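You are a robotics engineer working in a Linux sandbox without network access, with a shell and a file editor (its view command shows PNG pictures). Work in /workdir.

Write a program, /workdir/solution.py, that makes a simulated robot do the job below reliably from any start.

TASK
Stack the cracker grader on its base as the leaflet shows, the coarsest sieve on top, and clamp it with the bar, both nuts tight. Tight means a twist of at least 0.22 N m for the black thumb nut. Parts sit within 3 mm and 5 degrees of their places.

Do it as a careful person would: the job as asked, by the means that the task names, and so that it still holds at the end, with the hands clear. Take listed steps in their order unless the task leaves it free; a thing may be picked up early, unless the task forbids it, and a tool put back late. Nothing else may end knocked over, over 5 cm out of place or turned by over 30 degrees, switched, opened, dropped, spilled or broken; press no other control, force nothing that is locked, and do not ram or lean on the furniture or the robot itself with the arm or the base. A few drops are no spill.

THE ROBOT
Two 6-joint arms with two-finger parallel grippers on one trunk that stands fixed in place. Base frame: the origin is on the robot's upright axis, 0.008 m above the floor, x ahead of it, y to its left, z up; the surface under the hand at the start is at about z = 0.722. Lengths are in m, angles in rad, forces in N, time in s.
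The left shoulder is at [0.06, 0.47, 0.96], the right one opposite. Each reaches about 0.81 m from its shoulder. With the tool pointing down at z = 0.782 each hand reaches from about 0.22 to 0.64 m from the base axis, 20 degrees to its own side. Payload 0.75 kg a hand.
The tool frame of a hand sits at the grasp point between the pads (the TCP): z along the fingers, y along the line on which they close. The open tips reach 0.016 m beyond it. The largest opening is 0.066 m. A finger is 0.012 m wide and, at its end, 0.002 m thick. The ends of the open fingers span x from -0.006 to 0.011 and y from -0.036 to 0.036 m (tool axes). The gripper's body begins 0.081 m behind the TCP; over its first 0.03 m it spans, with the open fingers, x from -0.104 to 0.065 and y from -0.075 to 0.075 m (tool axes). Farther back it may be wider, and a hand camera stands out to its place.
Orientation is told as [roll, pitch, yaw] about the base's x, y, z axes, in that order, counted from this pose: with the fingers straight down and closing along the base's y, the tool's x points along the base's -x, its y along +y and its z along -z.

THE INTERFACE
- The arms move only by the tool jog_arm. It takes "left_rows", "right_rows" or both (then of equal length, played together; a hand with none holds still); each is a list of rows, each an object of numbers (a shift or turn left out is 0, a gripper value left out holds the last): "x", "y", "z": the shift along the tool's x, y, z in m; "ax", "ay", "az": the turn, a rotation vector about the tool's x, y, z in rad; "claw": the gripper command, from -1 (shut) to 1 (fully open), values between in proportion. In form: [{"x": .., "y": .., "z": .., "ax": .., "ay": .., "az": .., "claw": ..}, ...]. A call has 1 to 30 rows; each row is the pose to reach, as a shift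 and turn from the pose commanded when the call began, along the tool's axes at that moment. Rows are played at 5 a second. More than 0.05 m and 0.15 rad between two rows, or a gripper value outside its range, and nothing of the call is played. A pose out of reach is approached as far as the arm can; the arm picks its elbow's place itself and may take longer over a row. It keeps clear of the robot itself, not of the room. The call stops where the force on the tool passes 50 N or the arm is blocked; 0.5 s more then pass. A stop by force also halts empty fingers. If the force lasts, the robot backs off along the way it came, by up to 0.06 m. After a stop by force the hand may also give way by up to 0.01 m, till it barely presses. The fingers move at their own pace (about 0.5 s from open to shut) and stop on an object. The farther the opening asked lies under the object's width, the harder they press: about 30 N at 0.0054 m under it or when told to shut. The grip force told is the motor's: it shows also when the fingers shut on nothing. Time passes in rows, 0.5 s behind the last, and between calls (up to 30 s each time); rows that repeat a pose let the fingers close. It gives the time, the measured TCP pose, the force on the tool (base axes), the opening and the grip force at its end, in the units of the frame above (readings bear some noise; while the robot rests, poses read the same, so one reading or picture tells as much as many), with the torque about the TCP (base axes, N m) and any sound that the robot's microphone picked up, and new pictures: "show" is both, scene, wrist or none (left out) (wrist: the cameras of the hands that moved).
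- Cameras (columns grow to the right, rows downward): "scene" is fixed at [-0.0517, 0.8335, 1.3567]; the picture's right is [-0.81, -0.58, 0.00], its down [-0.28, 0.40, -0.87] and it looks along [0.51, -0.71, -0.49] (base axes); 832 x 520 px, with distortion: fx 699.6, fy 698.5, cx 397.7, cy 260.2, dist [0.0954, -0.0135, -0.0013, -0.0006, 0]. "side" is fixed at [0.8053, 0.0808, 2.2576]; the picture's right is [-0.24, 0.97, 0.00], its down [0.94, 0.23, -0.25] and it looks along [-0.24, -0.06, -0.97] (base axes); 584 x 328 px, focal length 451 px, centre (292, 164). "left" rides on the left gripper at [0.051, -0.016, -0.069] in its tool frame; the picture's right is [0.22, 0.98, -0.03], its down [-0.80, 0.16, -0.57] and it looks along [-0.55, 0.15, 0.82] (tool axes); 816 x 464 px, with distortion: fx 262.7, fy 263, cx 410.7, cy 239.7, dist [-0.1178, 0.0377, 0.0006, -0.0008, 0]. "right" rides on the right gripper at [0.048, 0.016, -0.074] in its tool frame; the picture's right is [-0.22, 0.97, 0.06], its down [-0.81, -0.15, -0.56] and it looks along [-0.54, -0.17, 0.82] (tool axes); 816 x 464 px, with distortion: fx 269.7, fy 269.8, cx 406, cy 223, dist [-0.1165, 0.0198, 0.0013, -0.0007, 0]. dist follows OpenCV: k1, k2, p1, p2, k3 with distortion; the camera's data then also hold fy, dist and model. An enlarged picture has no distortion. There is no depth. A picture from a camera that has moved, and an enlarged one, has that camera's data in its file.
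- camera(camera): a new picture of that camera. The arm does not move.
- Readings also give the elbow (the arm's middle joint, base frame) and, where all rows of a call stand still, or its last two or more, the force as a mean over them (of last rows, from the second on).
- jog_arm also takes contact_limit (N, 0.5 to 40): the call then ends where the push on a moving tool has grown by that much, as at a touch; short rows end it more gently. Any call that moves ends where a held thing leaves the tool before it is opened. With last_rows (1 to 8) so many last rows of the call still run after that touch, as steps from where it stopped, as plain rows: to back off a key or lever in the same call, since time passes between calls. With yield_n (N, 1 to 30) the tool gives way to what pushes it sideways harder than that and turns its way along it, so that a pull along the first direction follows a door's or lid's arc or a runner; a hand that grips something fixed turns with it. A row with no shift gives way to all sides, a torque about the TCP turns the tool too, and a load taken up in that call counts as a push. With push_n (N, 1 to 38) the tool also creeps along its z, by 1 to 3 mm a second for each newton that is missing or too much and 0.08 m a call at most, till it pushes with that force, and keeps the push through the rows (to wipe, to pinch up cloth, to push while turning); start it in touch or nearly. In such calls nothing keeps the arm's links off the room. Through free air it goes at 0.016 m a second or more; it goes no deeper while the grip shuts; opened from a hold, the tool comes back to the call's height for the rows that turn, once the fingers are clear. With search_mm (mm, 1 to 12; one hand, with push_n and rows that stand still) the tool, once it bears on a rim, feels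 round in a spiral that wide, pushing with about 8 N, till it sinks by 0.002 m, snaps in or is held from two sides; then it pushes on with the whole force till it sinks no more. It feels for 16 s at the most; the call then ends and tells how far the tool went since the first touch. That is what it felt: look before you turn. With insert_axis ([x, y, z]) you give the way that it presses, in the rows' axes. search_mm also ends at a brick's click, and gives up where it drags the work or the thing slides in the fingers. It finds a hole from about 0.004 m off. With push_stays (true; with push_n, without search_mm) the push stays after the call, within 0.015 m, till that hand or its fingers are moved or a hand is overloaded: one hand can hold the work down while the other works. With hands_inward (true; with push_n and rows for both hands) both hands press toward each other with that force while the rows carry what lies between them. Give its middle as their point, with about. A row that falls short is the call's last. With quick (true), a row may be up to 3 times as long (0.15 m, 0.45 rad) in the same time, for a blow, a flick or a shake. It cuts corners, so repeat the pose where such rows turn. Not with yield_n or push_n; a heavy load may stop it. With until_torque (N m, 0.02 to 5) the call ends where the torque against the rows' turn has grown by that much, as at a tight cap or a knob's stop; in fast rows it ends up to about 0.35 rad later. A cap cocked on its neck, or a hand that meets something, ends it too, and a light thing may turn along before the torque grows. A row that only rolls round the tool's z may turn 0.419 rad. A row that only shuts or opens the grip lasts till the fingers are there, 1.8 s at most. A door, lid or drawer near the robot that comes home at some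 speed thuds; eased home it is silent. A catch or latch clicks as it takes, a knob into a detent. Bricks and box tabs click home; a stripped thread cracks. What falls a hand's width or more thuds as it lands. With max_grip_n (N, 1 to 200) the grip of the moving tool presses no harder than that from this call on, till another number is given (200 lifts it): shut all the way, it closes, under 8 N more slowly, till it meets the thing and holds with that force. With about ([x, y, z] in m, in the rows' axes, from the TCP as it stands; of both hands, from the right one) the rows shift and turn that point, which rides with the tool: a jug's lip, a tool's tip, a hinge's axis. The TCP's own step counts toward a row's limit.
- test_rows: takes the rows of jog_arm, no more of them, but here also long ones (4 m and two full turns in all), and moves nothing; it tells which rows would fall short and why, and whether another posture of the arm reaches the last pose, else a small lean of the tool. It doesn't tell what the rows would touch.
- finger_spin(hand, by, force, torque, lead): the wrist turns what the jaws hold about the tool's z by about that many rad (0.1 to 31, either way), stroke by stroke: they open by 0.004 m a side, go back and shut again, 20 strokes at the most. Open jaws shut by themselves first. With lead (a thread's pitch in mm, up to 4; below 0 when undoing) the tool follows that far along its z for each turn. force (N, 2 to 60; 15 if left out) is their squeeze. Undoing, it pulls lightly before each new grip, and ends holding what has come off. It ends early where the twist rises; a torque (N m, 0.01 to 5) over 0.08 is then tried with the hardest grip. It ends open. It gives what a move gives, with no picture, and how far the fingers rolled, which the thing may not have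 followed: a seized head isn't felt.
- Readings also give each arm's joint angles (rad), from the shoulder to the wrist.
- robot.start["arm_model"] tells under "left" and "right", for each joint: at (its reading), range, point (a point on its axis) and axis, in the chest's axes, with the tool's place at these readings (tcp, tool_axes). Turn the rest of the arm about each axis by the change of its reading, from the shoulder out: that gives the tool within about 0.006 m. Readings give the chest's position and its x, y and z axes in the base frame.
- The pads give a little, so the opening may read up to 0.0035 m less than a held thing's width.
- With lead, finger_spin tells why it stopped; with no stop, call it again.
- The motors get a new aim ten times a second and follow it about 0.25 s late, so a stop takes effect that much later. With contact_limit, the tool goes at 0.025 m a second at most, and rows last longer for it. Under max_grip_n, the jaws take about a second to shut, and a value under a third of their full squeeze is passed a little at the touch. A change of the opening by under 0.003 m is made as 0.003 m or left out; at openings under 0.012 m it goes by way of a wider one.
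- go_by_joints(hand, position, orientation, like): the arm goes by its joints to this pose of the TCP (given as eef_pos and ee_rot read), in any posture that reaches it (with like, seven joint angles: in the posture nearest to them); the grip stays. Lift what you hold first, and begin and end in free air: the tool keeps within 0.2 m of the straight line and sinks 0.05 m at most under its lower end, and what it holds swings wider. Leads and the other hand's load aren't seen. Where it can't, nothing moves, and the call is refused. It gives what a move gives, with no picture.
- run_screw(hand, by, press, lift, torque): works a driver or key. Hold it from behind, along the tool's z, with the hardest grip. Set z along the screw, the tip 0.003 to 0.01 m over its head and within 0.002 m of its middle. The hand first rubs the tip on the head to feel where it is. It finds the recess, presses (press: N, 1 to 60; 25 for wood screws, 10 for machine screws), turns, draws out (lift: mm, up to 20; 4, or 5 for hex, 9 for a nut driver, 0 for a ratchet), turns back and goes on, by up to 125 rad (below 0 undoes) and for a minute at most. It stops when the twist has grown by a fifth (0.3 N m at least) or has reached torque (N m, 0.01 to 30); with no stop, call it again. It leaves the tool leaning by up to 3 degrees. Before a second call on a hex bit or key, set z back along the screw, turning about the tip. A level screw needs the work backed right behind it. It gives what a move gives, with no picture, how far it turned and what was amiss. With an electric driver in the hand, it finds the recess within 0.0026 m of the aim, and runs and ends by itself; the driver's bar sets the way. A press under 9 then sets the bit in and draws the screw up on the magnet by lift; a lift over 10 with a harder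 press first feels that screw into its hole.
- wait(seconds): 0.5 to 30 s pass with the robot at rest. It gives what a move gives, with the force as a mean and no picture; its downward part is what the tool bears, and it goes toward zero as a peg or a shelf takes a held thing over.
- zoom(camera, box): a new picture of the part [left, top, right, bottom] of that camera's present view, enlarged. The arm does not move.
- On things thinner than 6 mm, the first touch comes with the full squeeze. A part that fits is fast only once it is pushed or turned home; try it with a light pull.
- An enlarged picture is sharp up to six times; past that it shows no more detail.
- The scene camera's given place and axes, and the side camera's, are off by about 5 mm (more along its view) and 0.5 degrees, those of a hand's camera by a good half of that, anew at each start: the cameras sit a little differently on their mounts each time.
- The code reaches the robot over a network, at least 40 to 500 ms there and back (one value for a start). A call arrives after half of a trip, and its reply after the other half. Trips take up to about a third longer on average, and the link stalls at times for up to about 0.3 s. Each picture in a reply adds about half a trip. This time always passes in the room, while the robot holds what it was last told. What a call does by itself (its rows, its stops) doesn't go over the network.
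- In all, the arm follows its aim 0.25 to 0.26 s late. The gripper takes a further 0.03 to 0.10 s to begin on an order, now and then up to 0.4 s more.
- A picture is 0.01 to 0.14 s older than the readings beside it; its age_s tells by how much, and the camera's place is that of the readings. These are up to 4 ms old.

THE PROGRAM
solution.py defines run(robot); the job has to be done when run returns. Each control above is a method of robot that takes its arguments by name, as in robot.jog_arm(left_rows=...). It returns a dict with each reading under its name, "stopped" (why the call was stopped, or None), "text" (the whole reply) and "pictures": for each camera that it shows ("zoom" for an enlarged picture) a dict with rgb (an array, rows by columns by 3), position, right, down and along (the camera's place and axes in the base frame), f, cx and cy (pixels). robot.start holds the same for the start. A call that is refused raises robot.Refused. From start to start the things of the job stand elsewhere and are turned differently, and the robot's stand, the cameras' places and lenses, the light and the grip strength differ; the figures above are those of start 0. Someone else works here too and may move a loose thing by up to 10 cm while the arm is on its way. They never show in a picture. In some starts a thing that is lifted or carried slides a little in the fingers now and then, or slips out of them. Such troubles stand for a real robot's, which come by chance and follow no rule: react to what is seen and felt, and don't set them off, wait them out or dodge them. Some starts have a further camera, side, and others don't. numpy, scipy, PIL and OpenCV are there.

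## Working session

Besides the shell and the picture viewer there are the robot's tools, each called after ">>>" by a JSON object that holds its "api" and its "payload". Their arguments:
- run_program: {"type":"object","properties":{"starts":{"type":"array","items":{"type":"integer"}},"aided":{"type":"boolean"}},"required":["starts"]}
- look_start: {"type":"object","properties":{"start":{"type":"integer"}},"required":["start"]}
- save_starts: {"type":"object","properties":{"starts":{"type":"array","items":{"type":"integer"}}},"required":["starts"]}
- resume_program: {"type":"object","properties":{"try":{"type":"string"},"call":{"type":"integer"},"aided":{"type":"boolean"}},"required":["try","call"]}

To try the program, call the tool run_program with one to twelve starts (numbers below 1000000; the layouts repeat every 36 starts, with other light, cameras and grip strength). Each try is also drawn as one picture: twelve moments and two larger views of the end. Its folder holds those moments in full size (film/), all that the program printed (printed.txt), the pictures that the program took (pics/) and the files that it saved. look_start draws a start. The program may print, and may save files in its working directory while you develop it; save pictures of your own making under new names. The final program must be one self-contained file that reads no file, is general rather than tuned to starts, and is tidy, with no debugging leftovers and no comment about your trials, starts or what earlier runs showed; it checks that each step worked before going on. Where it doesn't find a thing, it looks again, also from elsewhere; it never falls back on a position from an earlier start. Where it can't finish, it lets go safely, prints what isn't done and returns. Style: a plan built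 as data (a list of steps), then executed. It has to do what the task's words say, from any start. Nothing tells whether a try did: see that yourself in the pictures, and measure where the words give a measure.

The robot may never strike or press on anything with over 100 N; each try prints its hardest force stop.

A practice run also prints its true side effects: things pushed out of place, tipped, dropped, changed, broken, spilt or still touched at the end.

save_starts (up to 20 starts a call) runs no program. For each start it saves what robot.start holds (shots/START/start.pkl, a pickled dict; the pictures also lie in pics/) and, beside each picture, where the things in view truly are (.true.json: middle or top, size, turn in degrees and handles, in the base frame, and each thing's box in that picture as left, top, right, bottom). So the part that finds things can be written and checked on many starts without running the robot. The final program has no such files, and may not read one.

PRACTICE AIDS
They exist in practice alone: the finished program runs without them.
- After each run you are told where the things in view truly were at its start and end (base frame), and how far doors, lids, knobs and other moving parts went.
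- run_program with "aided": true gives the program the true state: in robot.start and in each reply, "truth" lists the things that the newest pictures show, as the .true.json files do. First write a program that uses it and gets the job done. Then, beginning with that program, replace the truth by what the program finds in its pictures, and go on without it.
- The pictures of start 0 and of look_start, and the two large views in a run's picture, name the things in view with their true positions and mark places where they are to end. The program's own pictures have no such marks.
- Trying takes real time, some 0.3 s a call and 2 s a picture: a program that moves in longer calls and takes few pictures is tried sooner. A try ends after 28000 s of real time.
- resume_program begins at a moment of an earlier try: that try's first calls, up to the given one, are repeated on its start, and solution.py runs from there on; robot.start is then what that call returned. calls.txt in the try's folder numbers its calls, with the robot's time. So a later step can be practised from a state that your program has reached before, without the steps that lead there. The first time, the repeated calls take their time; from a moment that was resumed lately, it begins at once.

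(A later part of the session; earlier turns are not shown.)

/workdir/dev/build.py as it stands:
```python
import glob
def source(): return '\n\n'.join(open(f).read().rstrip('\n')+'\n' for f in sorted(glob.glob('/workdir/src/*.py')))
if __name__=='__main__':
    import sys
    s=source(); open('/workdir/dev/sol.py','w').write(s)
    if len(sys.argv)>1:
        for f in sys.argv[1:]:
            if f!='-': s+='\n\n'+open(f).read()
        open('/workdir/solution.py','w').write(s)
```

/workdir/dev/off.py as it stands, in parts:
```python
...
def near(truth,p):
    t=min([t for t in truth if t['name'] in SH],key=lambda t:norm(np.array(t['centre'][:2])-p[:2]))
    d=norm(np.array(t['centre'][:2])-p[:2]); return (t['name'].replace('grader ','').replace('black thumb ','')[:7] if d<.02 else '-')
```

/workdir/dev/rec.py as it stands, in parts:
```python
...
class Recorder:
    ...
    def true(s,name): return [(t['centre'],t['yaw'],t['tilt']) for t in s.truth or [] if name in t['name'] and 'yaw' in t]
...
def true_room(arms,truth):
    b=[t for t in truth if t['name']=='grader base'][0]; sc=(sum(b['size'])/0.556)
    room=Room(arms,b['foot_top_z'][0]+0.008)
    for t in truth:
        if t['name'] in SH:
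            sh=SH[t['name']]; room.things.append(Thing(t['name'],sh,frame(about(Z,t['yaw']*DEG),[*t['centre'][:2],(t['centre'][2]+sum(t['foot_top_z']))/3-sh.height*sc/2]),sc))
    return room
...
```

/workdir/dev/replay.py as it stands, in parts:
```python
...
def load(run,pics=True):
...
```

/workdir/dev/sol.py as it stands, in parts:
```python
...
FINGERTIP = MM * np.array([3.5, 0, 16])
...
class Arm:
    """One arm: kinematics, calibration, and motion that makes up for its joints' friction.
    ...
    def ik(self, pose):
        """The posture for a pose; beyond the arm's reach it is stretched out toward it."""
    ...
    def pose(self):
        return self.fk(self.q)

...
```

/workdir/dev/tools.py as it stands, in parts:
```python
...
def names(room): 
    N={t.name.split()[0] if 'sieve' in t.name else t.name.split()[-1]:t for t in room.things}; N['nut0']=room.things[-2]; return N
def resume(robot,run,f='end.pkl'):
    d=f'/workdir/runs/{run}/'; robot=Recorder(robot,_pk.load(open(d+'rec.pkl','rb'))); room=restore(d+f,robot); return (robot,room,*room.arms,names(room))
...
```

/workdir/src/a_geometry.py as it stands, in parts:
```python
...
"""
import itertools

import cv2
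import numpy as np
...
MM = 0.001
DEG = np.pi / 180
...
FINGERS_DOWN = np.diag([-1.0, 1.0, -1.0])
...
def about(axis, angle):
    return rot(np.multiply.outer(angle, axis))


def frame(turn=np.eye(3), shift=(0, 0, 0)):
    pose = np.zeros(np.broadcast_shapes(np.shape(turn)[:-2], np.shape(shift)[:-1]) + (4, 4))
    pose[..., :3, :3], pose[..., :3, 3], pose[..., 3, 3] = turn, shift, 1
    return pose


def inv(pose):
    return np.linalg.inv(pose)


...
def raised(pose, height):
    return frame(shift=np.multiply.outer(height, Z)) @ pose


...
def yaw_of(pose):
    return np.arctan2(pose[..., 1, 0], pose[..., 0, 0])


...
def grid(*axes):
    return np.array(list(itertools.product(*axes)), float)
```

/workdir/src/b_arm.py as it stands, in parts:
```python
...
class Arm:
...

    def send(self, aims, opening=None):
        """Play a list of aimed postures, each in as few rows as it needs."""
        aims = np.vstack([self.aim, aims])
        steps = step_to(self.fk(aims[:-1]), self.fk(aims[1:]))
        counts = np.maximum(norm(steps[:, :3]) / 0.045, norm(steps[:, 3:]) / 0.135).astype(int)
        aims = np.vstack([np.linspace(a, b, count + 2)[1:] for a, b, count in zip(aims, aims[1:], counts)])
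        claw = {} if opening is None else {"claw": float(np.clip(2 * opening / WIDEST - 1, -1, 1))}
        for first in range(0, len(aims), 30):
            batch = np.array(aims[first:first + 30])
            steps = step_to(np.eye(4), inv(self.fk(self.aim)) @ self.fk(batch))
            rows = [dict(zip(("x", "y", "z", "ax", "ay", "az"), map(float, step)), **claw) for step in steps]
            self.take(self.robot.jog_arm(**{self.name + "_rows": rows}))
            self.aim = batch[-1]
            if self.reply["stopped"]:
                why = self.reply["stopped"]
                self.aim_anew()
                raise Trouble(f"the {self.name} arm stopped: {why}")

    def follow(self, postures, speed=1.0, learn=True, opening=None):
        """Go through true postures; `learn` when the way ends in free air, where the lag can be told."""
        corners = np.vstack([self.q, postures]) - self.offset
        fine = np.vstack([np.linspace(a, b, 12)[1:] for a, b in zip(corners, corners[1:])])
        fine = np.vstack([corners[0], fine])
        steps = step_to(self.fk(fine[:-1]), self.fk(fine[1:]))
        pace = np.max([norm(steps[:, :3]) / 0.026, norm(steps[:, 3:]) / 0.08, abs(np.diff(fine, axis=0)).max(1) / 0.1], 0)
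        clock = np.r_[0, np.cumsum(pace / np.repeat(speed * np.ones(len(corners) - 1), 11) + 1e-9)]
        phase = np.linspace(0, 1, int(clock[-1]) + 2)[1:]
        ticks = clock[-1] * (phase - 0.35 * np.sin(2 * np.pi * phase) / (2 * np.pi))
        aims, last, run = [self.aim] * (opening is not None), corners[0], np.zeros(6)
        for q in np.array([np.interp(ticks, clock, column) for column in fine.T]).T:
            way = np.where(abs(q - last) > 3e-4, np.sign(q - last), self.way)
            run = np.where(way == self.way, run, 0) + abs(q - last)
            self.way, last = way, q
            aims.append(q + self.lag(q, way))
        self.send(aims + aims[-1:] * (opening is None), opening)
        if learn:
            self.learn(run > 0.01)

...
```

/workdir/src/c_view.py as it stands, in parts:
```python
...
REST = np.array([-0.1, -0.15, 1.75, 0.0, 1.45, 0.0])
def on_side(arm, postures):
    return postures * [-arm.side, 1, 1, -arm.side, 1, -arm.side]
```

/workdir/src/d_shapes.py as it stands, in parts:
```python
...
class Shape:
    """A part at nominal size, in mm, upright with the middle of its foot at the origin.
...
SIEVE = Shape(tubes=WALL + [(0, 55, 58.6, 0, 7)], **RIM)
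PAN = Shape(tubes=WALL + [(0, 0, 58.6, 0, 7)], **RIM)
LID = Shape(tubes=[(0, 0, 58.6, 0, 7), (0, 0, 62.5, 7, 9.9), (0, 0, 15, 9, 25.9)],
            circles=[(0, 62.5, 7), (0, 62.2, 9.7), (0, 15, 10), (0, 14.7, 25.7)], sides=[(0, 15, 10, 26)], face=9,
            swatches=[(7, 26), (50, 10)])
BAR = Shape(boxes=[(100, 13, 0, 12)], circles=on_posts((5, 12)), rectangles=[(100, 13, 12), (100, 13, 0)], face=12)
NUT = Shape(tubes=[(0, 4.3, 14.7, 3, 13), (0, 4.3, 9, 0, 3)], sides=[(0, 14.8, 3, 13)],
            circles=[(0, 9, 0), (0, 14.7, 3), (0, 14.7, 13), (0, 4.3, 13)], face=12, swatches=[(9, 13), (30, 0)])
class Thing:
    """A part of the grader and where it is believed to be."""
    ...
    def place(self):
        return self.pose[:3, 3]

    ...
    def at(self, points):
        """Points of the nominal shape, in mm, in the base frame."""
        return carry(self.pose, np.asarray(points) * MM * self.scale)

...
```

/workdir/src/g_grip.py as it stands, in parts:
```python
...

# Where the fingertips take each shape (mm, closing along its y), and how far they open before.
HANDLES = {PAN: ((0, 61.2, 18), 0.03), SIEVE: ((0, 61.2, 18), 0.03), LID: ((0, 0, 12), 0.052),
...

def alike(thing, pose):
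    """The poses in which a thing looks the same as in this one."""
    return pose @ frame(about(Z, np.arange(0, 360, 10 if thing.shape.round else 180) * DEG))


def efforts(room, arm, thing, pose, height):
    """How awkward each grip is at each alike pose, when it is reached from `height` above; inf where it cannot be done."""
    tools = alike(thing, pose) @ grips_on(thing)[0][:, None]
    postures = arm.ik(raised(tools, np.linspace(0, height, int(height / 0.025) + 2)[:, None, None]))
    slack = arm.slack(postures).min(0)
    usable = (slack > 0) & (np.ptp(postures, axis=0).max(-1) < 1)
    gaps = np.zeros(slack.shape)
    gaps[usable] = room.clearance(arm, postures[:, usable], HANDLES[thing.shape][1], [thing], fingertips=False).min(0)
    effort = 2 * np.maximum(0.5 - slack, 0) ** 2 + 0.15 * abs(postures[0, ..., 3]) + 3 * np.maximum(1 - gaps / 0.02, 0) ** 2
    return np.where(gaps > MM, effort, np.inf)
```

View /tmp/m.png

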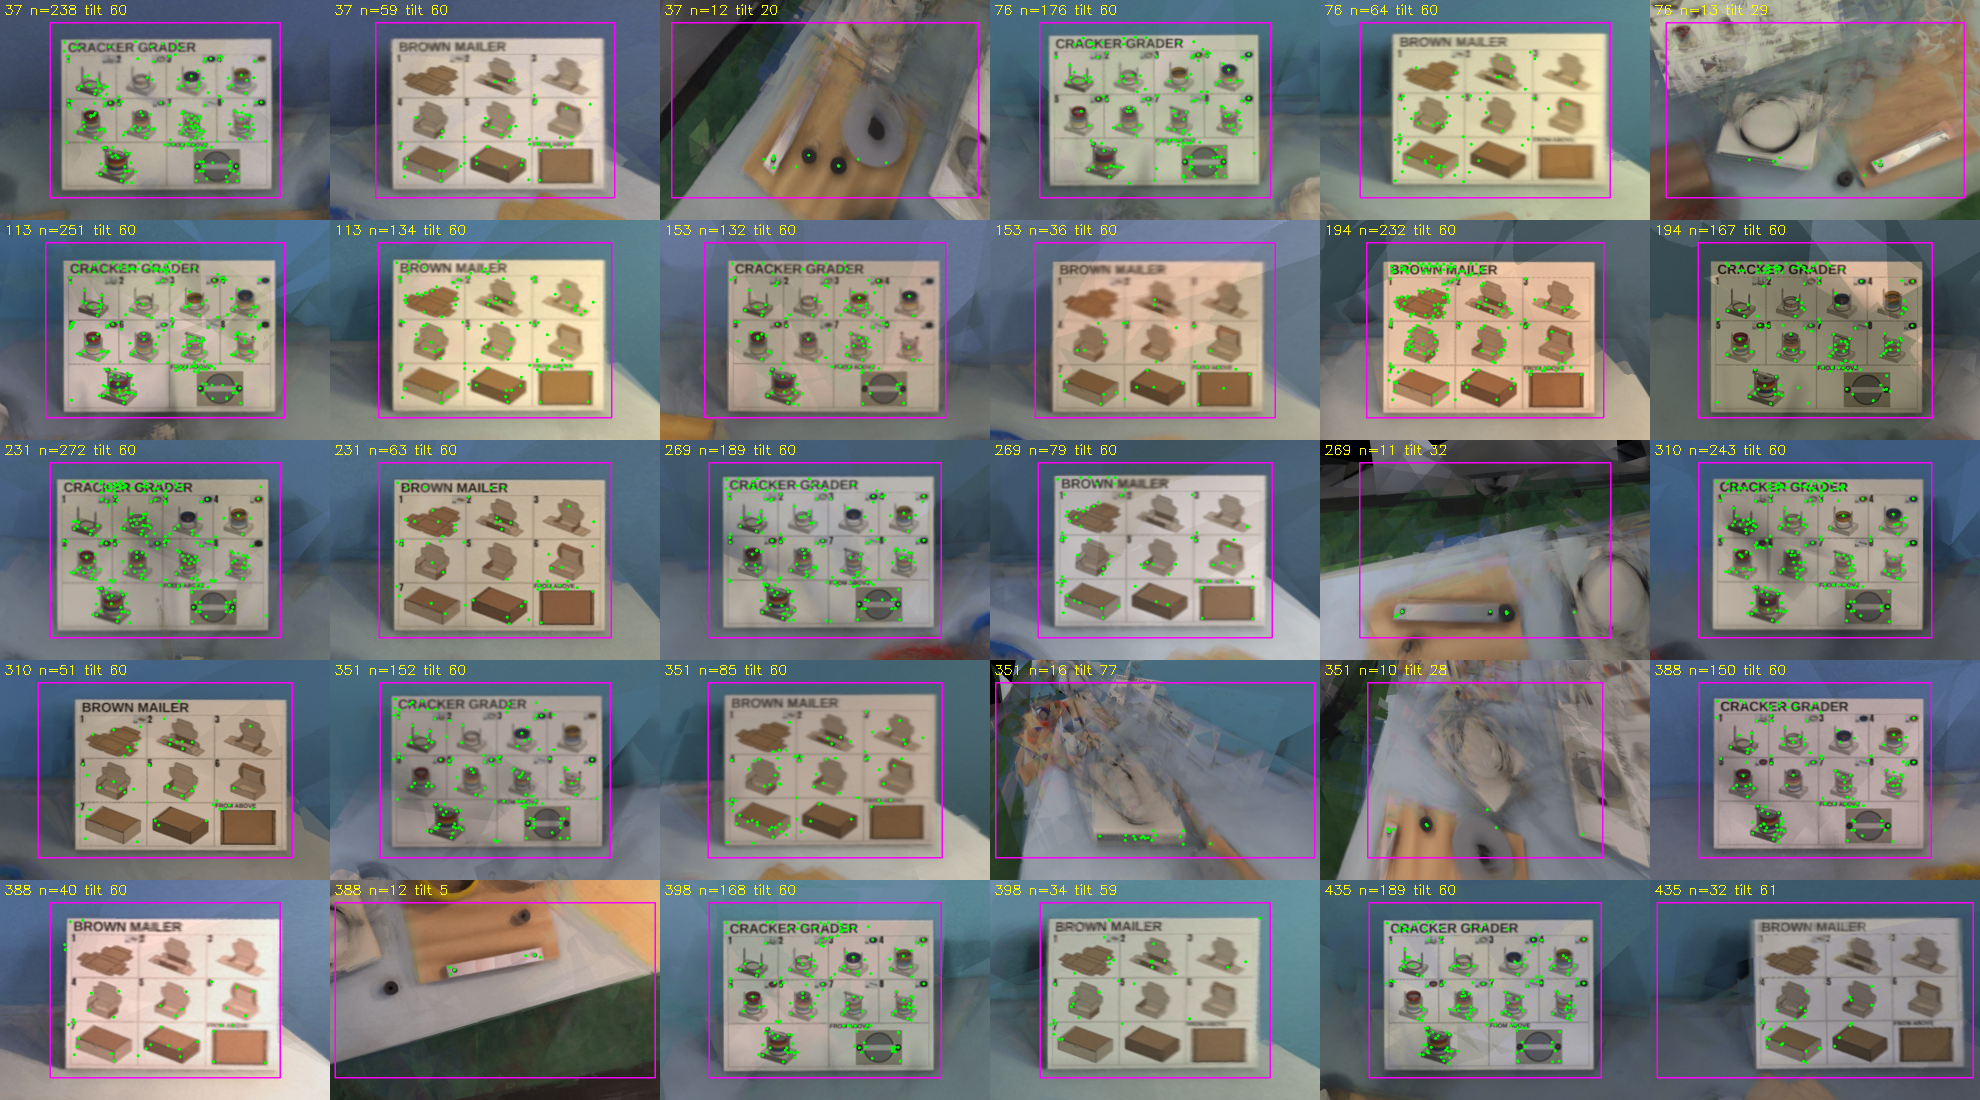

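```bash
cd /workdir && python3 - <<'E'
p='/workdir/src/g_grip.py'; s=open(p).read()
a=s.index('# Where the fingertips'); b=s.index('def alike')
s=s[:a]+'''# Where the fingertips take each shape (mm, closing along its y), its width there, and how far they open around it.
Handle = namedtuple("Handle", "tips width opening")
HANDLES = {PAN: Handle((0, 61.2, 17), 3 * MM, 0.028), SIEVE: Handle((0, 61.2, 17), 3 * MM, 0.028),
           LID: Handle((0, 0, 12.5), 0.03, 0.05), BAR: Handle((0, 0, 3), 0.026, 0.046), NUT: Handle((0, 0, 3.5), 0.03, 0.046)}
LEANS = np.arange(-45, 46, 7.5) * DEG


def grips_on(thing):
    """The tool's poses in the thing's frame for every lean and either way round, and those leans."""
    lean, flip = grid(LEANS, (0, np.pi)).T
    tips = thing.scale * np.array(HANDLES[thing.shape].tips) + np.outer(6 * abs(np.sin(lean)), Z) - np.outer(2 * np.sin(lean), X)
    return frame(about(Y, lean) @ about(Z, flip) @ FINGERS_DOWN, MM * tips) @ frame(shift=-FINGERTIP), lean


'''+s[b:].replace("HANDLES[thing.shape][1]","HANDLES[thing.shape].opening")
open(p,'w').write(s)
p='/workdir/src/a_geometry.py'; s=open(p).read()
s=s.replace("import itertools\n","import itertools\nfrom collections import namedtuple\n"); open(p,'w').write(s)
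E
cd dev; cat >> off.py <<'E'
import json
def shot_room(s):
    T={}
    for k in (s,s+36,s+72):
      for f in glob.glob(f'/workdir/shots/{k}/pics/*.true.json'):
        j=json.load(open(f)); j=j if isinstance(j,list) else j.get('things')
        for t in j:
            if 'centre' in t: T.setdefault((t['name'],round(t['centre'][0]*50+t['centre'][1]*31) if 'nut' in t['name'] else 0),t)
    class Rb: start=pickle.load(open(f'/workdir/shots/{s}/start.pkl','rb'))
    arms=[Arm(Rb,h) for h in('left','right')]
    for a in arms: a.read=on_side(a,REST)
    room=true_room(arms,list(T.values())); room.table-=.008
    for t in T.values():
        if t['name']=='grader leaflet':
            F=frame(about(Z,t['yaw']*DEG),t['centre'])@frame(about(X,60*DEG),[0,-.015,0]); room.obstacles.append(Thing('leaflet',Shape(boxes=[(230,175,-60,0)]),F))
    return room
E
cat > t15.py <<'E'
from off import *
def best_run(room,a,t,seat):
    G,lean=grips_on(t); e=efforts(room,a,t,seat,.01); Q=a.ik(alike(t,seat)@G[:,None]); out={}
    for g in range(len(G)):
        ok=np.isfinite(e[g])&np.roll(np.isfinite(e[g]),-1)&(abs(np.roll(Q[g],-1,0)-Q[g]).max(1)<.5)
        l,n=ndimage.label(np.r_[ok,ok]); r=max([0]+[np.sum(l==i+1) for i in range(n)])*10
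        k=round(abs(lean[g])/DEG); out[k]=max(out.get(k,0),r)
    k=max(out,key=lambda k:out[k]-k*.3); return f'{k:2d}/{out[k]:3d}'
for s in range(int(sys.argv[1]),36,2):
    try: room=shot_room(s)
    except IndexError: print(s,'no base'); continue
    b=names(room)['base']; out=[]
    for t in room.things:
        if t is b: continue
        z={PAN:45.7,SIEVE:129.7 if 'coarse' in t.name else 73.7,LID:157.7,BAR:184,NUT:204}[t.shape]; r=''
        for a in room.arms:
            G,lean=grips_on(t); e0=efforts(room,a,t,t.pose,.04).min(1)
            e1=efforts(room,a,t,raised(b.pose,z*MM*b.scale),.03).min(1) if t.shape is not NUT else 0
            c=(e0+e1+1.5*lean**2)
            if np.isfinite(c.min()): r+=a.name[0].upper()+('%d'%abs(lean[c.argmin()]/DEG))+('!' if c.min()>2 else '')
        out.append(t.name.replace('black thumb ','').replace('grader ','').replace('clamp ','').replace('crumb ','')[:3]+':'+(r or '----'))
    n=Thing('n',NUT,None,b.scale)
    P=[[best_run(room,a,n,frame(b.pose[:3,:3],b.at([x,0,196]))) for a in room.arms] for x in(85,-85)]
    print('%2d'%s,b.place[:2],P,' '.join(sorted(out)),flush=True)
E
(python3 t15.py 0 > /tmp/o0 2>&1 & python3 t15.py 1 > /tmp/o1 2>&1; wait); cat /tmp/o0 /tmp/o1 | sort -n | tr -d "'"
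```

```text
 0 [0.52 0.01] [[45/ 50, 38/130], [38/150, 45/ 30]] bar:R37 coa:L14 fin:R14 lid:L22 med:R14 nut:R0 nut:R0 pan:L14
 1 [0.44 0.1 ] [[ 0/330,  0/  0], [38/130, 38/120]] bar:R45! coa:L0 fin:R22 lid:R37 med:L0 nut:R0 nut:R7 pan:L0
 2 [ 0.43 -0.1 ] [[45/ 60,  0/330], [45/ 70, 30/120]] bar:R7 coa:L29 fin:R0 lid:L37 med:L22R14 nut:R7 nut:R7 pan:R0
 3 [ 0.36 -0.1 ] [[45/ 60,  7/330], [30/130, 30/340]] bar:R7 coa:R0 fin:L14 lid:R7 med:L14R29 nut:R7 nut:R7 pan:L14
 4 [ 0.51 -0.05] [[45/ 30,  0/330], [45/ 80, 45/ 60]] bar:R22 coa:L29R29 fin:L22 lid:R22 med:L22 nut:L37R0 nut:R7 pan:R14
 5 [0.49 0.14] [[38/120, 45/ 40], [22/340,  0/  0]] bar:L14 coa:L0 fin:R45 lid:L7 med:L29R45 nut:R0 nut:R0 pan:L0
 6 [0.43 0.08] [[38/120, 30/130], [ 0/330,  0/  0]] bar:L37R37 coa:L0 fin:L7 lid:L7 med:R14 nut:R0 nut:R7 pan:R14
 7 [ 0.51 -0.02] [[38/130, 45/ 60], [ 0/  0, 38/160]] bar:R29 coa:L22 fin:L14 lid:R22 med:L14 nut:L22R0 nut:R0 pan:R7
 8 [0.45 0.01] [[45/ 90, 30/170], [ 0/330, 45/ 90]] bar:R29 coa:L0 fin:L7 lid:R22 med:R7 nut:R0 nut:R7 pan:L7
 9 [0.48 0.04] [[ 0/330, 45/ 40], [45/ 80, 30/120]] bar:---- coa:L0 fin:R37 lid:R29 med:L7 nut:R7 pan:L7
10 [ 0.48 -0.05] [[45/ 50,  7/330], [45/110, 45/ 90]] bar:R14 coa:R0 fin:R14 lid:L29 med:L22 nut:R0 nut:R0 pan:L14
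11 [0.52 0.01] [[38/120,  0/  0], [45/ 50, 38/150]] bar:R37 coa:R22 fin:L14 lid:R29 med:L14 nut:L37R0 nut:R0 pan:L14
12 [0.37 0.08] [[15/170, 45/ 60], [ 0/330, 38/140]] bar:R45! coa:L0 fin:R7 lid:R22 med:L0 nut:R0 nut:R0 pan:L7
13 [0.4  0.08] [[ 0/330, 30/120], [22/160, 45/ 70]] bar:L22 coa:L0 fin:L0 lid:L7 med:R14 nut:R0 nut:R7 pan:R14
14 [0.41 0.35] [[22/340,  0/  0], [15/340,  0/  0]] bar:L7 coa:L22 fin:L0 lid:L7 med:L0 nut:L14R14 nut:L7 pan:L0
15 [0.5 0.2] [[38/150,  0/  0], [15/340,  0/  0]] bar:L0 coa:L0 fin:---- lid:L29 med:L7 nut:L22R7 nut:R0 pan:L0
16 [ 0.52 -0.  ] [[45/ 40, 22/140], [30/120, 45/ 20]] bar:R37 coa:R22 fin:L14 lid:L29 med:L14 nut:L37R0 nut:R0 pan:R14
17 [0.41 0.21] [[ 0/320,  0/  0], [ 0/330,  0/  0]] bar:---- coa:L45! fin:---- lid:L7 med:L0 nut:L14R14 nut:R0 pan:L7
18 [0.49 0.04] [[ 0/330,  0/  0], [45/ 90, 30/120]] bar:R37 coa:L7 fin:L7 lid:R29 med:L7 nut:L45!R0 nut:R0 pan:R14
19 [0.44 0.13] [[38/140, 45/ 20], [30/340, 45/ 30]] bar:---- coa:L0 fin:R29 lid:R45 med:L0 nut:L14R14 nut:R0 pan:L0
20 [ 0.52 -0.01] [[38/110, 45/ 20], [45/ 60, 15/150]] bar:R29 coa:L22 fin:R14 lid:L29 med:L14 nut:R0 nut:R0 pan:R14
21 [ 0.4  -0.03] [[38/150,  0/330], [45/120, 45/120]] bar:R22 coa:R0 fin:L0 lid:R7 med:L0 nut:R7 nut:R7 pan:L0
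22 [0.37 0.07] [[ 7/160, 45/ 90], [ 0/330, 30/140]] bar:R45! coa:L0 fin:R0 lid:L7 med:L0 nut:R0 nut:R7 pan:L29R7
23 [0.54 0.11] [[ 0/330,  0/  0], [45/ 90, 45/ 60]] bar:---- coa:L0 fin:---- lid:L14 med:L7 nut:R0 nut:R0 pan:----
24 [0.46 0.13] [[22/340, 45/ 60], [38/140,  0/  0]] bar:L37! coa:L0 fin:L22R37 lid:L7 med:R37 nut:L7R7 nut:R0 pan:L0
25 [0.46 0.  ] [[ 0/330, 45/ 70], [45/ 50, 15/160]] bar:R37 coa:L14 fin:R7 lid:L22 med:R7 nut:R14 nut:R7 pan:L7
26 [ 0.43 -0.04] [[45/ 50,  0/330], [22/170, 38/120]] bar:R14 coa:R0 fin:L14 lid:R7 med:L14 nut:R7 nut:R7 pan:L14
27 [0.54 0.  ] [[ 0/  0, 45/ 70], [30/150, 45/ 80]] bar:---- coa:L22 fin:L22 lid:R29 med:R22 nut:R7 nut:R7 pan:L22
28 [0.51 0.15] [[38/120, 45/ 40], [15/340,  0/  0]] bar:---- coa:L0 fin:L0 lid:L7 med:---- nut:L7R14 nut:R0 pan:----
29 [0.35 0.04] [[22/340, 45/ 90], [38/140,  0/330]] bar:R14 coa:R0 fin:R0 lid:L7 med:L0 nut:R0 nut:R0 pan:L0
30 [0.45 0.1 ] [[38/140,  0/  0], [ 0/330, 45/110]] bar:---- coa:L0 fin:R29 lid:R37 med:L0 nut:L7R7 nut:R0 pan:L0
31 [0.42 0.1 ] [[ 7/330, 30/130], [ 0/330,  0/  0]] bar:R37 coa:L0 fin:R22 lid:L0 med:L7 nut:R0 nut:R7 pan:R22
32 [0.4  0.11] [[22/340, 45/110], [ 7/160, 45/ 50]] bar:L37 coa:R22 fin:L7 lid:L0 med:L0 nut:L14R0 nut:R7 pan:L22R14
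33 [0.41 0.03] [[ 0/330, 45/ 60], [45/110,  0/320]] bar:R22 coa:R0 fin:L0 lid:R22 med:L0 nut:R0 nut:R7 pan:L0
34 [0.47 0.13] [[ 0/330,  0/  0], [ 0/330, 38/100]] bar:R45! coa:L0 fin:L0 lid:R45 med:L29 nut:L22R0 nut:R7 pan:L7
35 [0.42 0.05] [[30/110, 22/160], [ 0/330, 45/ 40]] bar:R29 coa:L0 fin:R14 lid:L7 med:L7 nut:---- nut:R0 pan:R14
```

```bash
cd /workdir && dev/lg 018 | tail -22 | cut -c1-200; ls runs/018_start0/*.pkl; tail -12 runs/018_start0/calls.txt | cut -c1-100; grep -n "zoom" runs/018_start0/calls.txt | tail -8 | cut -c1-60; tail -5 runs/018_start0/printed.txt | cut -c1-600
```

```text
18 665.9 5.0 [1.38 -1.63 -23.53 -5.36 6.05 9.6 ] 27.1 [0.3, -0.24, 0.14] ([0.517, -0.069, 0.917], 134.0, 0) [([0.515, 0.01, 0.819], -88.0, 0)] 442
 nut [-0.54 0.54 4.9 -1.28 -4.64] 1.0 [([0.515, 0.01, 0.819], -88.0, 0)]
22 676.0 4.6 [1.76 2.03 -28.01 0.09 11.65 13.68] 26.7 [0.02, -0.1, 0.16] ([0.517, -0.069, 0.917], 39.0, 0) [([0.515, 0.01, 0.819], -88.0, 0)] 460
24 685.5 4.3 [3.99 -1.39 -24.85 -4.49 11.24 23.69] 26.6 [-0.31, -0.17, 0.2] ([0.517, -0.069, 0.917], -55.0, 0) [([0.515, 0.01, 0.819], -88.0, 0)] 478
26 694.9 4.0 [3.28 0.35 -24.95 -6.29 6.34 5.85] 26.9 [0.28, -0.12, 0.16] ([0.517, -0.069, 0.916], -149.0, 0) [([0.515, 0.01, 0.819], -88.0, 0)] 495
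28 704.3 3.7 [2.21 -1.55 -22.72 -3.07 5.97 11.52] 27.1 [0.23, -0.18, 0.09] ([0.517, -0.069, 0.916], 116.0, 0) [([0.515, 0.01, 0.819], -88.0, 0)] 513
30 713.7 3.3 [3.01 0.43 -28.05 -1.49 11.77 12.13] 27.3 [0.08, -0.02, 0.16] ([0.517, -0.069, 0.916], 23.0, 0) [([0.515, 0.01, 0.819], -88.0, 0)] 529
32 723.4 3.0 [2.58 -3.98 -16.05 0.96 4.41 18.94] 27.2 [-0.24, 0.04, 0.2] ([0.518, -0.069, 0.915], -72.0, 0) [([0.515, 0.01, 0.819], -88.0, 0)] 549
34 732.8 2.7 [2.81 -5.07 -17.16 -1.71 2.54 13.88] 27.1 [0.04, -0.33, 0.16] ([0.518, -0.069, 0.915], -166.0, 0) [([0.515, 0.01, 0.819], -88.0, 0)] 566
36 742.2 2.4 [3.41 0.38 -19.56 -4.19 4.31 21.6 ] 26.7 [-0.12, -0.17, 0.14] ([0.517, -0.069, 0.915], 100.0, 0) [([0.515, 0.01, 0.819], -88.0, 0)] 583
 nut [-0.6 0.33 2.29 -1.27 2.54] 0.99 [([0.515, 0.01, 0.819], -88.0, 0)]
40 752.4 2.0 [4.17 -3.09 -25.58 -6. 10.69 8.87] 26.6 [0.19, 0.05, 0.19] ([0.517, -0.07, 0.914], 5.0, 0) [([0.515, 0.01, 0.819], -88.0, 0)] 609
42 762.6 1.7 [2.11 -3.67 -21.1 2.32 8.2 7.34] 26.9 [0.13, -0.48, 0.21] ([0.517, -0.07, 0.914], -89.0, 0) [([0.515, 0.01, 0.819], -88.0, 0)] 627
44 771.8 1.4 [1.86 -0.42 -24.7 -1.97 5.25 11.88] 27.1 [0.11, 0.01, 0.17] ([0.517, -0.07, 0.914], 177.0, 0) [([0.515, 0.01, 0.819], -88.0, 0)] 648
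46 781.2 1.1 [3.58 3.34 -31.88 -3.09 13.72 20.7 ] 27.3 [-0.17, -0.21, 0.17] ([0.517, -0.07, 0.913], 83.0, 0) [([0.515, 0.01, 0.819], -89.0, 0)] 670
48 790.7 0.7 [1.87 -6.81 -14.77 1.36 1.24 34.9 ] 27.3 [0.46, -0.31, 0.72] ([0.517, -0.07, 0.913], -9.0, 0) [([0.515, 0.01, 0.819], -88.0, 0)] 689
50 800.1 0.4 [4.54 -4.57 -18.43 -2.64 7.18 42.31] 25.5 [0.5, -0.32, 0.78] ([0.509, -0.069, 0.913], -29.0, 0) [([0.515, 0.01, 0.819], -95.0, 0)] 711
52 809.8 0.1 [-2.18 -1.43 -16.61 -5.05 11.39 43.87] 27.0 [0.42, -0.34, 0.85] ([0.517, -0.067, 0.913], -105.0, 0) [([0.595, -0.052, 0.819], -169.0, 0)] 748
 nut [0.7 0.64 0.71 -2.48 6.2 ] 0.99 [([0.595, -0.052, 0.819], -169.0, 0)]
55
real time 453.4168508052826 cpu 1.928720113
431 811.0 s zoom
runs/018_start0/end.pkl
runs/018_start0/rec.pkl
runs/018_start0/s20.pkl
runs/018_start0/s38.pkl
420 771.8 s jog_arm
421 776.8 s jog_arm
422 781.2 s jog_arm
423 786.2 s jog_arm
424 790.7 s jog_arm
425 795.7 s jog_arm
426 800.1 s jog_arm
427 805.2 s jog_arm
428 809.8 s jog_arm
429 810.8 s jog_arm
430 810.9 s zoom
431 811.0 s zoom
377:377 590.6 s zoom
378:378 590.8 s zoom
395:395 666.0 s zoom
396:396 666.2 s zoom
413:413 742.3 s zoom
414:414 742.5 s zoom
430:430 810.9 s zoom
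431:431 811.0 s zoom
```

```bash
cd /workdir && python3 - <<'E'
p='/workdir/src/b_arm.py'; s=open(p).read()
s=s.replace("def send(self, aims, opening=None):","def send(self, aims, opening=None, **stops):").replace('''self.robot.jog_arm(**{self.name + "_rows": rows}))''','''self.robot.jog_arm(**{self.name + "_rows": rows}, **stops))''')
s=s.replace("learn=True, opening=None):","learn=True, opening=None, **stops):").replace("(opening is None), opening)","(opening is None), opening, **stops)")
open(p,'w').write(s)
E
cat > dev/exp.py <<'E'
@harness
def run(robot):
    robot,room,L,R,N=resume(robot,'018_start0','s38.pkl'); b=N['base']
    t=N['nut0']; a=R; seat=room.seat
    def tool(ang,h): return raised(seat,h)@frame(about(Z,ang))@inv(a.hold)
    def ang(): return yaw_of(inv(seat)@a.pose@a.hold)
    def rep(tag):
        r=a.reply; print(tag,r['time'],round(ang(),2),(a.aim-a.read)*1000,round(a.opening*1000,1),r['right_torque'],r['right_force'],robot.true('nut')[:1],robot.true('grader base'))
    h=t.place[2]-seat[2,3]; n=0
    for k in range(7):
        a.follow(a.ik(tool(np.linspace(ang(),.75,20),h)),1.6,opening=.038); rep('back')
        try: a.follow(a.ik(tool(np.linspace(.75,-.9,20),h)),1.3,False,opening=0,until_torque=.25); h=max(h-1.65/6.283*.00118,0); rep('fwd')
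        except Trouble as e:
            rep('stopped'); n+=1
            if n==2 or k>=4: break
    for d in [.08]*12+[-.08]*16:
        a.follow(a.ik(tool(np.array([ang()+d]),h)),1,False); rep('step')
        if a.reply['right_torque'][2]>.72: break
E
python3 dev/build.py dev/rec.py dev/tools.py dev/exp.py
```

```text
(no output)
```

>>> {"api": "resume_program", "payload": {"try": "018_start0", "call": 414, "aided": true}}

```text
start 0: the program ran to its end; ended at 838 s after 38 calls; force stops 0; side effects: grader nut0 is still touched; picture: runs/020_start0/film.png
truly, at the start (base frame, m): grader base middle [0.515, 0.011, 0.819], turned -88.0 degrees; crumb pan middle [0.645, 0.369, 0.746], turned 26.0 degrees; medium sieve middle [0.663, -0.345, 0.746], turned -64.0 degrees; fine sieve middle [0.576, -0.206, 0.746], turned 24.0 degrees; coarse sieve middle [0.446, 0.375, 0.746], turned -43.0 degrees; grader lid middle [0.492, 0.241, 0.742], turned 132.0 degrees; clamp bar middle [0.423, -0.293, 0.735], turned 115.0 degrees; black thumb nut middle [0.466, -0.213, 0.735], turned 38.0 degrees; black thumb nut middle [0.509, -0.338, 0.735], turned -80.0 degrees; grader parts board middle [0.531, -0.286, 0.725], turned -79.0 degrees
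truly, at the end (base frame, m): grader base middle [0.521, 0.004, 0.819], turned -91.0 degrees; crumb pan middle [0.522, 0.004, 0.781], turned -19.0 degrees; medium sieve middle [0.522, 0.003, 0.808], turned -20.0 degrees; fine sieve middle [0.523, 0.004, 0.834], turned 56.0 degrees; coarse sieve middle [0.522, 0.005, 0.861], turned 52.0 degrees; grader lid middle [0.523, 0.006, 0.883], turned 29.0 degrees; clamp bar middle [0.521, 0.004, 0.901], turned -92.0 degrees; black thumb nut middle [0.519, -0.076, 0.913], turned -9.0 degrees; black thumb nut middle [0.514, -0.337, 0.735], turned -81.0 degrees; grader parts board middle [0.539, -0.284, 0.725], turned -79.0 degrees; grader leaflet middle [0.851, -0.074, 0.854], turned -84.0 degrees; grader parts board middle [0.544, 0.318, 0.725], turned -90.0 degrees
```

```bash
cd /workdir && dev/lg 020 | sed -E 's/\[\(\[0.5[0-9]+, -0.0[0-9]+, //; s/\[\(\[0.515, 0.01, 0.819\]//' | cut -c1-260; cd dev; python3 -c "
from replay import *
s,c=load('020',False)
for n,k,r in c:
    if r['stopped']: print(r['text'][:900]); break"
```

```text
back 747.6 0.75 [-2.7 -6.38 -11.96 6.61 1.05 -5.47] 37.7 [0.17, -0.32, -0.16] [-20.8, -13.1, -3.0] 0.915], 100.0, 0)] , -88.0, 0)]
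fwd 754.0 -0.89 [2.18 -4.25 -19.89 -1.39 3.99 7.82] 26.6 [0.2, -0.1, 0.15] [-17.3, -20.1, 0.3] 0.914], 5.0, 0)] , -89.0, 0)]
back 759.0 0.75 [-2.29 -3.76 -18.06 4.92 6. -4.29] 37.6 [0.11, -0.35, -0.16] [-21.9, -12.4, -4.4] 0.914], 5.0, 0)] , -89.0, 0)]
fwd 765.9 -0.89 [2.8 -0.09 -26.03 0.67 10.89 10.19] 26.9 [-0.1, -0.25, 0.18] [-17.7, -20.1, -0.1] 0.914], -89.0, 0)] , -88.0, 0)]
back 770.7 0.75 [-1.42 -5.47 -15.86 3.2 4.12 -4.85] 37.9 [0.11, -0.31, -0.12] [-21.0, -13.3, -3.2] 0.914], -89.0, 0)] , -88.0, 0)]
fwd 776.3 -0.88 [2.96 -3.12 -20.8 -3.01 3.52 15.65] 27.1 [-0.12, -0.28, 0.16] [-17.7, -19.6, -0.8] 0.914], 177.0, 0)] , -88.0, 0)]
back 781.3 0.75 [-1.5 -2. -21.33 5.82 7.34 -6.34] 38.1 [0.11, -0.29, -0.18] [-21.0, -13.4, -3.3] 0.914], 177.0, 0)] , -88.0, 0)]
fwd 787.7 -0.88 [3.44 1.99 -29.78 -1.29 10.72 14.58] 27.3 [-0.12, -0.26, 0.19] [-17.8, -19.9, -0.3] 0.913], 84.0, 0)] , -88.0, 0)]
back 792.8 0.75 [-0.64 -6.05 -16.57 0.68 3.17 -3.81] 38.3 [0.15, -0.3, -0.13] [-18.0, -11.0, -3.3] 0.913], 83.0, 0)] , -88.0, 0)]
fwd 800.0 -0.86 [2.67 -0.54 -28.28 -0.53 6.73 36.91] 27.2 [0.29, -0.13, 0.75] [-19.3, -22.8, -0.4] 0.913], -8.0, 0)] [([0.515, 0.009, 0.819], -89.0, 0)]
back 805.1 0.75 [-4.49 -0.65 -22.36 8.43 11. -7.6 ] 38.2 [0.09, -0.29, -0.17] [-20.3, -12.3, -2.6] 0.913], -8.0, 0)] [([0.515, 0.009, 0.819], -89.0, 0)]
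 [call 12 jog_arm ['stopped: stopped in row 4 (right hand): the torque grew by the amount asked; the commanded pose is now the measured one', 'stopped in row 4 (right hand): the torque grew by the amount asked; the commanded pose is now the measured one'] ]
stopped 807.3 0.73 [-0.83 -26.64 -10.48 3.95 0.9 -1.26] 27.2 [0.28, 0.02, 0.0] [-13.4, -8.1, -7.8] 0.913], -10.0, 0)] [([0.515, 0.009, 0.819], -89.0, 0)]
step 808.6 0.8 [-4.42 -2.06 -19.58 6.41 7.67 -17.67] 27.2 [-0.06, -0.75, -0.64] [-23.1, -12.6, 0.4] 0.913], -7.0, 0)] [([0.515, 0.009, 0.819], -89.0, 0)]
step 809.8 0.87 [-5.07 -0.22 -23.21 7.71 10.71 -18.61] 27.2 [0.02, -0.54, -0.59] [-24.6, -13.9, 0.6] 0.913], -3.0, 0)] [([0.515, 0.009, 0.819], -89.0, 0)]
step 811.0 0.94 [-6.22 -6.18 -11.02 10.76 0.88 -18.2 ] 27.2 [0.1, -0.67, -0.54] [-25.0, -16.0, -0.4] 0.913], 1.0, 0)] [([0.515, 0.009, 0.819], -89.0, 0)]
step 812.2 1.01 [-5.46 -1.24 -21.61 7.86 8.35 -17.86] 27.2 [-0.03, -0.45, -0.44] [-25.8, -13.8, 0.2] 0.913], 5.0, 0)] [([0.515, 0.009, 0.819], -89.0, 0)]
step 813.4 1.08 [-5.33 1.34 -26.74 6.99 10.71 -16.85] 27.2 [-0.07, -0.06, -0.39] [-23.2, -13.7, 0.0] 0.913], 9.0, 0)] [([0.515, 0.009, 0.819], -89.0, 0)]
step 814.8 1.16 [-3.56 29.75 -85.44 4.14 40. -0.55] 27.2 [-0.06, -0.26, -0.36] [-9.1, -3.8, 0.4] 0.913], 13.0, 0)] [([0.515, 0.009, 0.819], -88.0, 0)]
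step 816.0 1.25 [-0.5 17.42 -58.7 -0.76 34.71 12.5 ] 27.1 [0.62, -0.48, -0.32] [-9.6, -2.5, 0.5] 0.913], 18.0, 0)] [([0.514, 0.007, 0.819], -90.0, 0)]
step 817.2 1.33 [2.23 3.3 -22.85 -1.01 21.6 3.26] 27.1 [0.54, -0.45, -0.3] [-5.3, -2.4, 0.0] 0.913], 23.0, 0)] [([0.512, 0.004, 0.819], -91.0, 0)]
step 818.5 1.41 [2.05 21.97 -54.52 8.28 35.68 6.39] 27.1 [0.19, -0.33, -0.29] [-1.2, -0.1, 3.2] 0.913], 27.0, 0)] [([0.509, 0.0, 0.819], -93.0, 0)]
step 819.7 1.49 [2.45 35.12 -75.65 9.29 46.9 4.97] 27.1 [0.11, -0.26, -0.28] [0.0, 0.0, 3.6] 0.913], 31.0, 0)] [([0.507, -0.003, 0.819], -95.0, 0)]
step 820.9 1.56 [4.02 4.39 -10.5 1.37 15.64 -7.02] 27.1 [0.02, -0.19, -0.29] [0.7, 2.0, 4.9] [([0.496, -0.085, 0.913], 36.0, 0)] 0.819], -97.0, 0)]
step 822.1 1.63 [4.89 6.43 2.65 -5.72 17.72 -11.84] 27.1 [0.04, -0.33, -0.29] [2.2, 1.7, 8.9] [([0.493, -0.088, 0.913], 40.0, 0)] 0.819], -98.0, 0)]
step 823.3 1.57 [3.87 2.66 2.65 -6.23 -17.2 14.01] 27.1 [0.24, -0.12, 0.07] [-5.7, -7.1, 11.1] [([0.493, -0.088, 0.913], 36.0, 0)] 0.819], -98.0, 0)]
step 824.5 1.51 [3.75 6.64 -7.38 -2.51 -16.49 11.15] 27.1 [-0.09, 0.08, 0.23] [-8.0, -9.2, 10.1] [([0.496, -0.087, 0.913], 32.0, 0)] 0.819], -97.0, 0)]
step 825.8 1.45 [5.08 -0.44 2.65 -4.66 -17.95 5.62] 27.1 [-0.43, 0.4, 0.23] [0.0, -3.7, 12.8] [([0.5, -0.084, 0.913], 29.0, 0)] 0.819], -96.0, 0)]
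step 827.0 1.38 [5.18 30.95 -64.78 -0.91 12.02 26.3 ] 27.1 [-0.32, 0.07, 0.23] [-5.5, -6.5, 10.2] 0.913], 25.0, 0)] [([0.511, -0.003, 0.819], -95.0, 0)]
step 828.0 1.31 [5.9 -3.48 -10.5 -0.21 -14.36 2.97] 27.1 [-0.2, 0.36, 0.26] [-6.3, -6.3, 5.7] 0.913], 21.0, 0)] [([0.515, 0.0, 0.819], -94.0, 0)]
step 829.2 1.24 [7.02 -31.05 -38.79 9.87 -1.39 15.15] 27.1 [-0.19, 0.34, 0.37] [1.0, -4.2, -2.3] 0.913], 17.0, 0)] [([0.518, 0.0, 0.819], -93.0, 0)]
step 830.4 1.17 [8.52 -48.2 -9.23 10.93 -13.62 14.19] 27.1 [-0.42, 0.29, 0.34] [6.9, -0.1, -2.3] 0.913], 13.0, 0)] [([0.521, 0.003, 0.819], -91.0, 0)]
step 831.8 1.11 [9.41 -53.71 2.04 3.46 -18.69 12.57] 27.1 [-0.32, 0.38, 0.42] [25.2, 12.2, 4.3] 0.913], 9.0, 0)] [([0.521, 0.003, 0.819], -91.0, 0)]
step 833.0 1.04 [10.83 -41.86 -21.85 0.44 -2.74 18.2 ] 27.1 [-0.07, 0.68, 0.47] [27.8, 12.2, 5.5] 0.913], 5.0, 0)] [([0.521, 0.003, 0.819], -91.0, 0)]
step 834.2 0.97 [9.28 -38.91 -25.74 4.96 1.91 12.85] 27.1 [-0.18, 0.85, 0.55] [27.7, 13.5, 3.3] 0.913], 1.0, 0)] [([0.521, 0.003, 0.819], -91.0, 0)]
step 835.4 0.91 [9.89 -54.3 4.62 4.3 -20.4 25.99] 27.1 [-0.04, 0.42, 0.61] [23.4, 11.2, 3.1] 0.913], -2.0, 0)] [([0.521, 0.004, 0.819], -91.0, 0)]
step 836.7 0.85 [10.06 -51.95 0.34 3.14 -15.64 25.47] 27.1 [-0.14, 0.62, 0.67] [25.8, 12.1, 4.2] 0.913], -5.0, 0)] [([0.521, 0.004, 0.819], -91.0, 0)]
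step 837.9 0.79 [9.29 -51.52 0.71 6.25 -16.07 21.19] 27.1 [-0.02, 0.73, 0.76] [25.3, 11.3, 3.0] 0.913], -8.0, 0)] [([0.521, 0.004, 0.819], -91.0, 0)]
real time 303.5191695690155 cpu 0.858406164
452 837.9 s jog_arm
time: 806.5
left_eef_pos: [0.3055, -0.1073, 0.9631]
left_ee_rot: [1.379, -0.859, -1.426]
left_force: [0.8, -4.7, -0.1]
left_torque: [-0.02, -0.03, -0.14]
left_grip_width: 0.04
left_gripper_force: 0.0
left_joint angles: [1.489, 1.033, 0.0, 0.789, -1.468, 1.459, 1.107]
left_elbow: [0.084, 0.1829, 1.062]
right_eef_pos: [0.5186, -0.0726, 0.9333]
right_ee_rot: [0.061, -0.442, 1.428]
right_force: [-20.8, -11.6, -8.6]
right_torque: [0.12, -0.5, -0.74]
right_grip_width: 0.0273
right_gripper_force: 30.0
right_joint angles: [0.597, 0.787, 0.0, 0.838, 0.38, 1.276, -0.911]
right_elbow: [0.2711, -0.3271, 1.1302]
right joints allow a turn about the tool's z of: [4.014, -2.094]
chest position: [0.0, 0.0001, 0.9602]
chest axes: [[1.0, 0.0, -0.0002], [0.0, 1.0, -0.0001], [0.0002, 0.0001, 1.0]]
stopped in row 4 (right hand): the torque grew by the amount asked; the commanded pose is now the measured one
```

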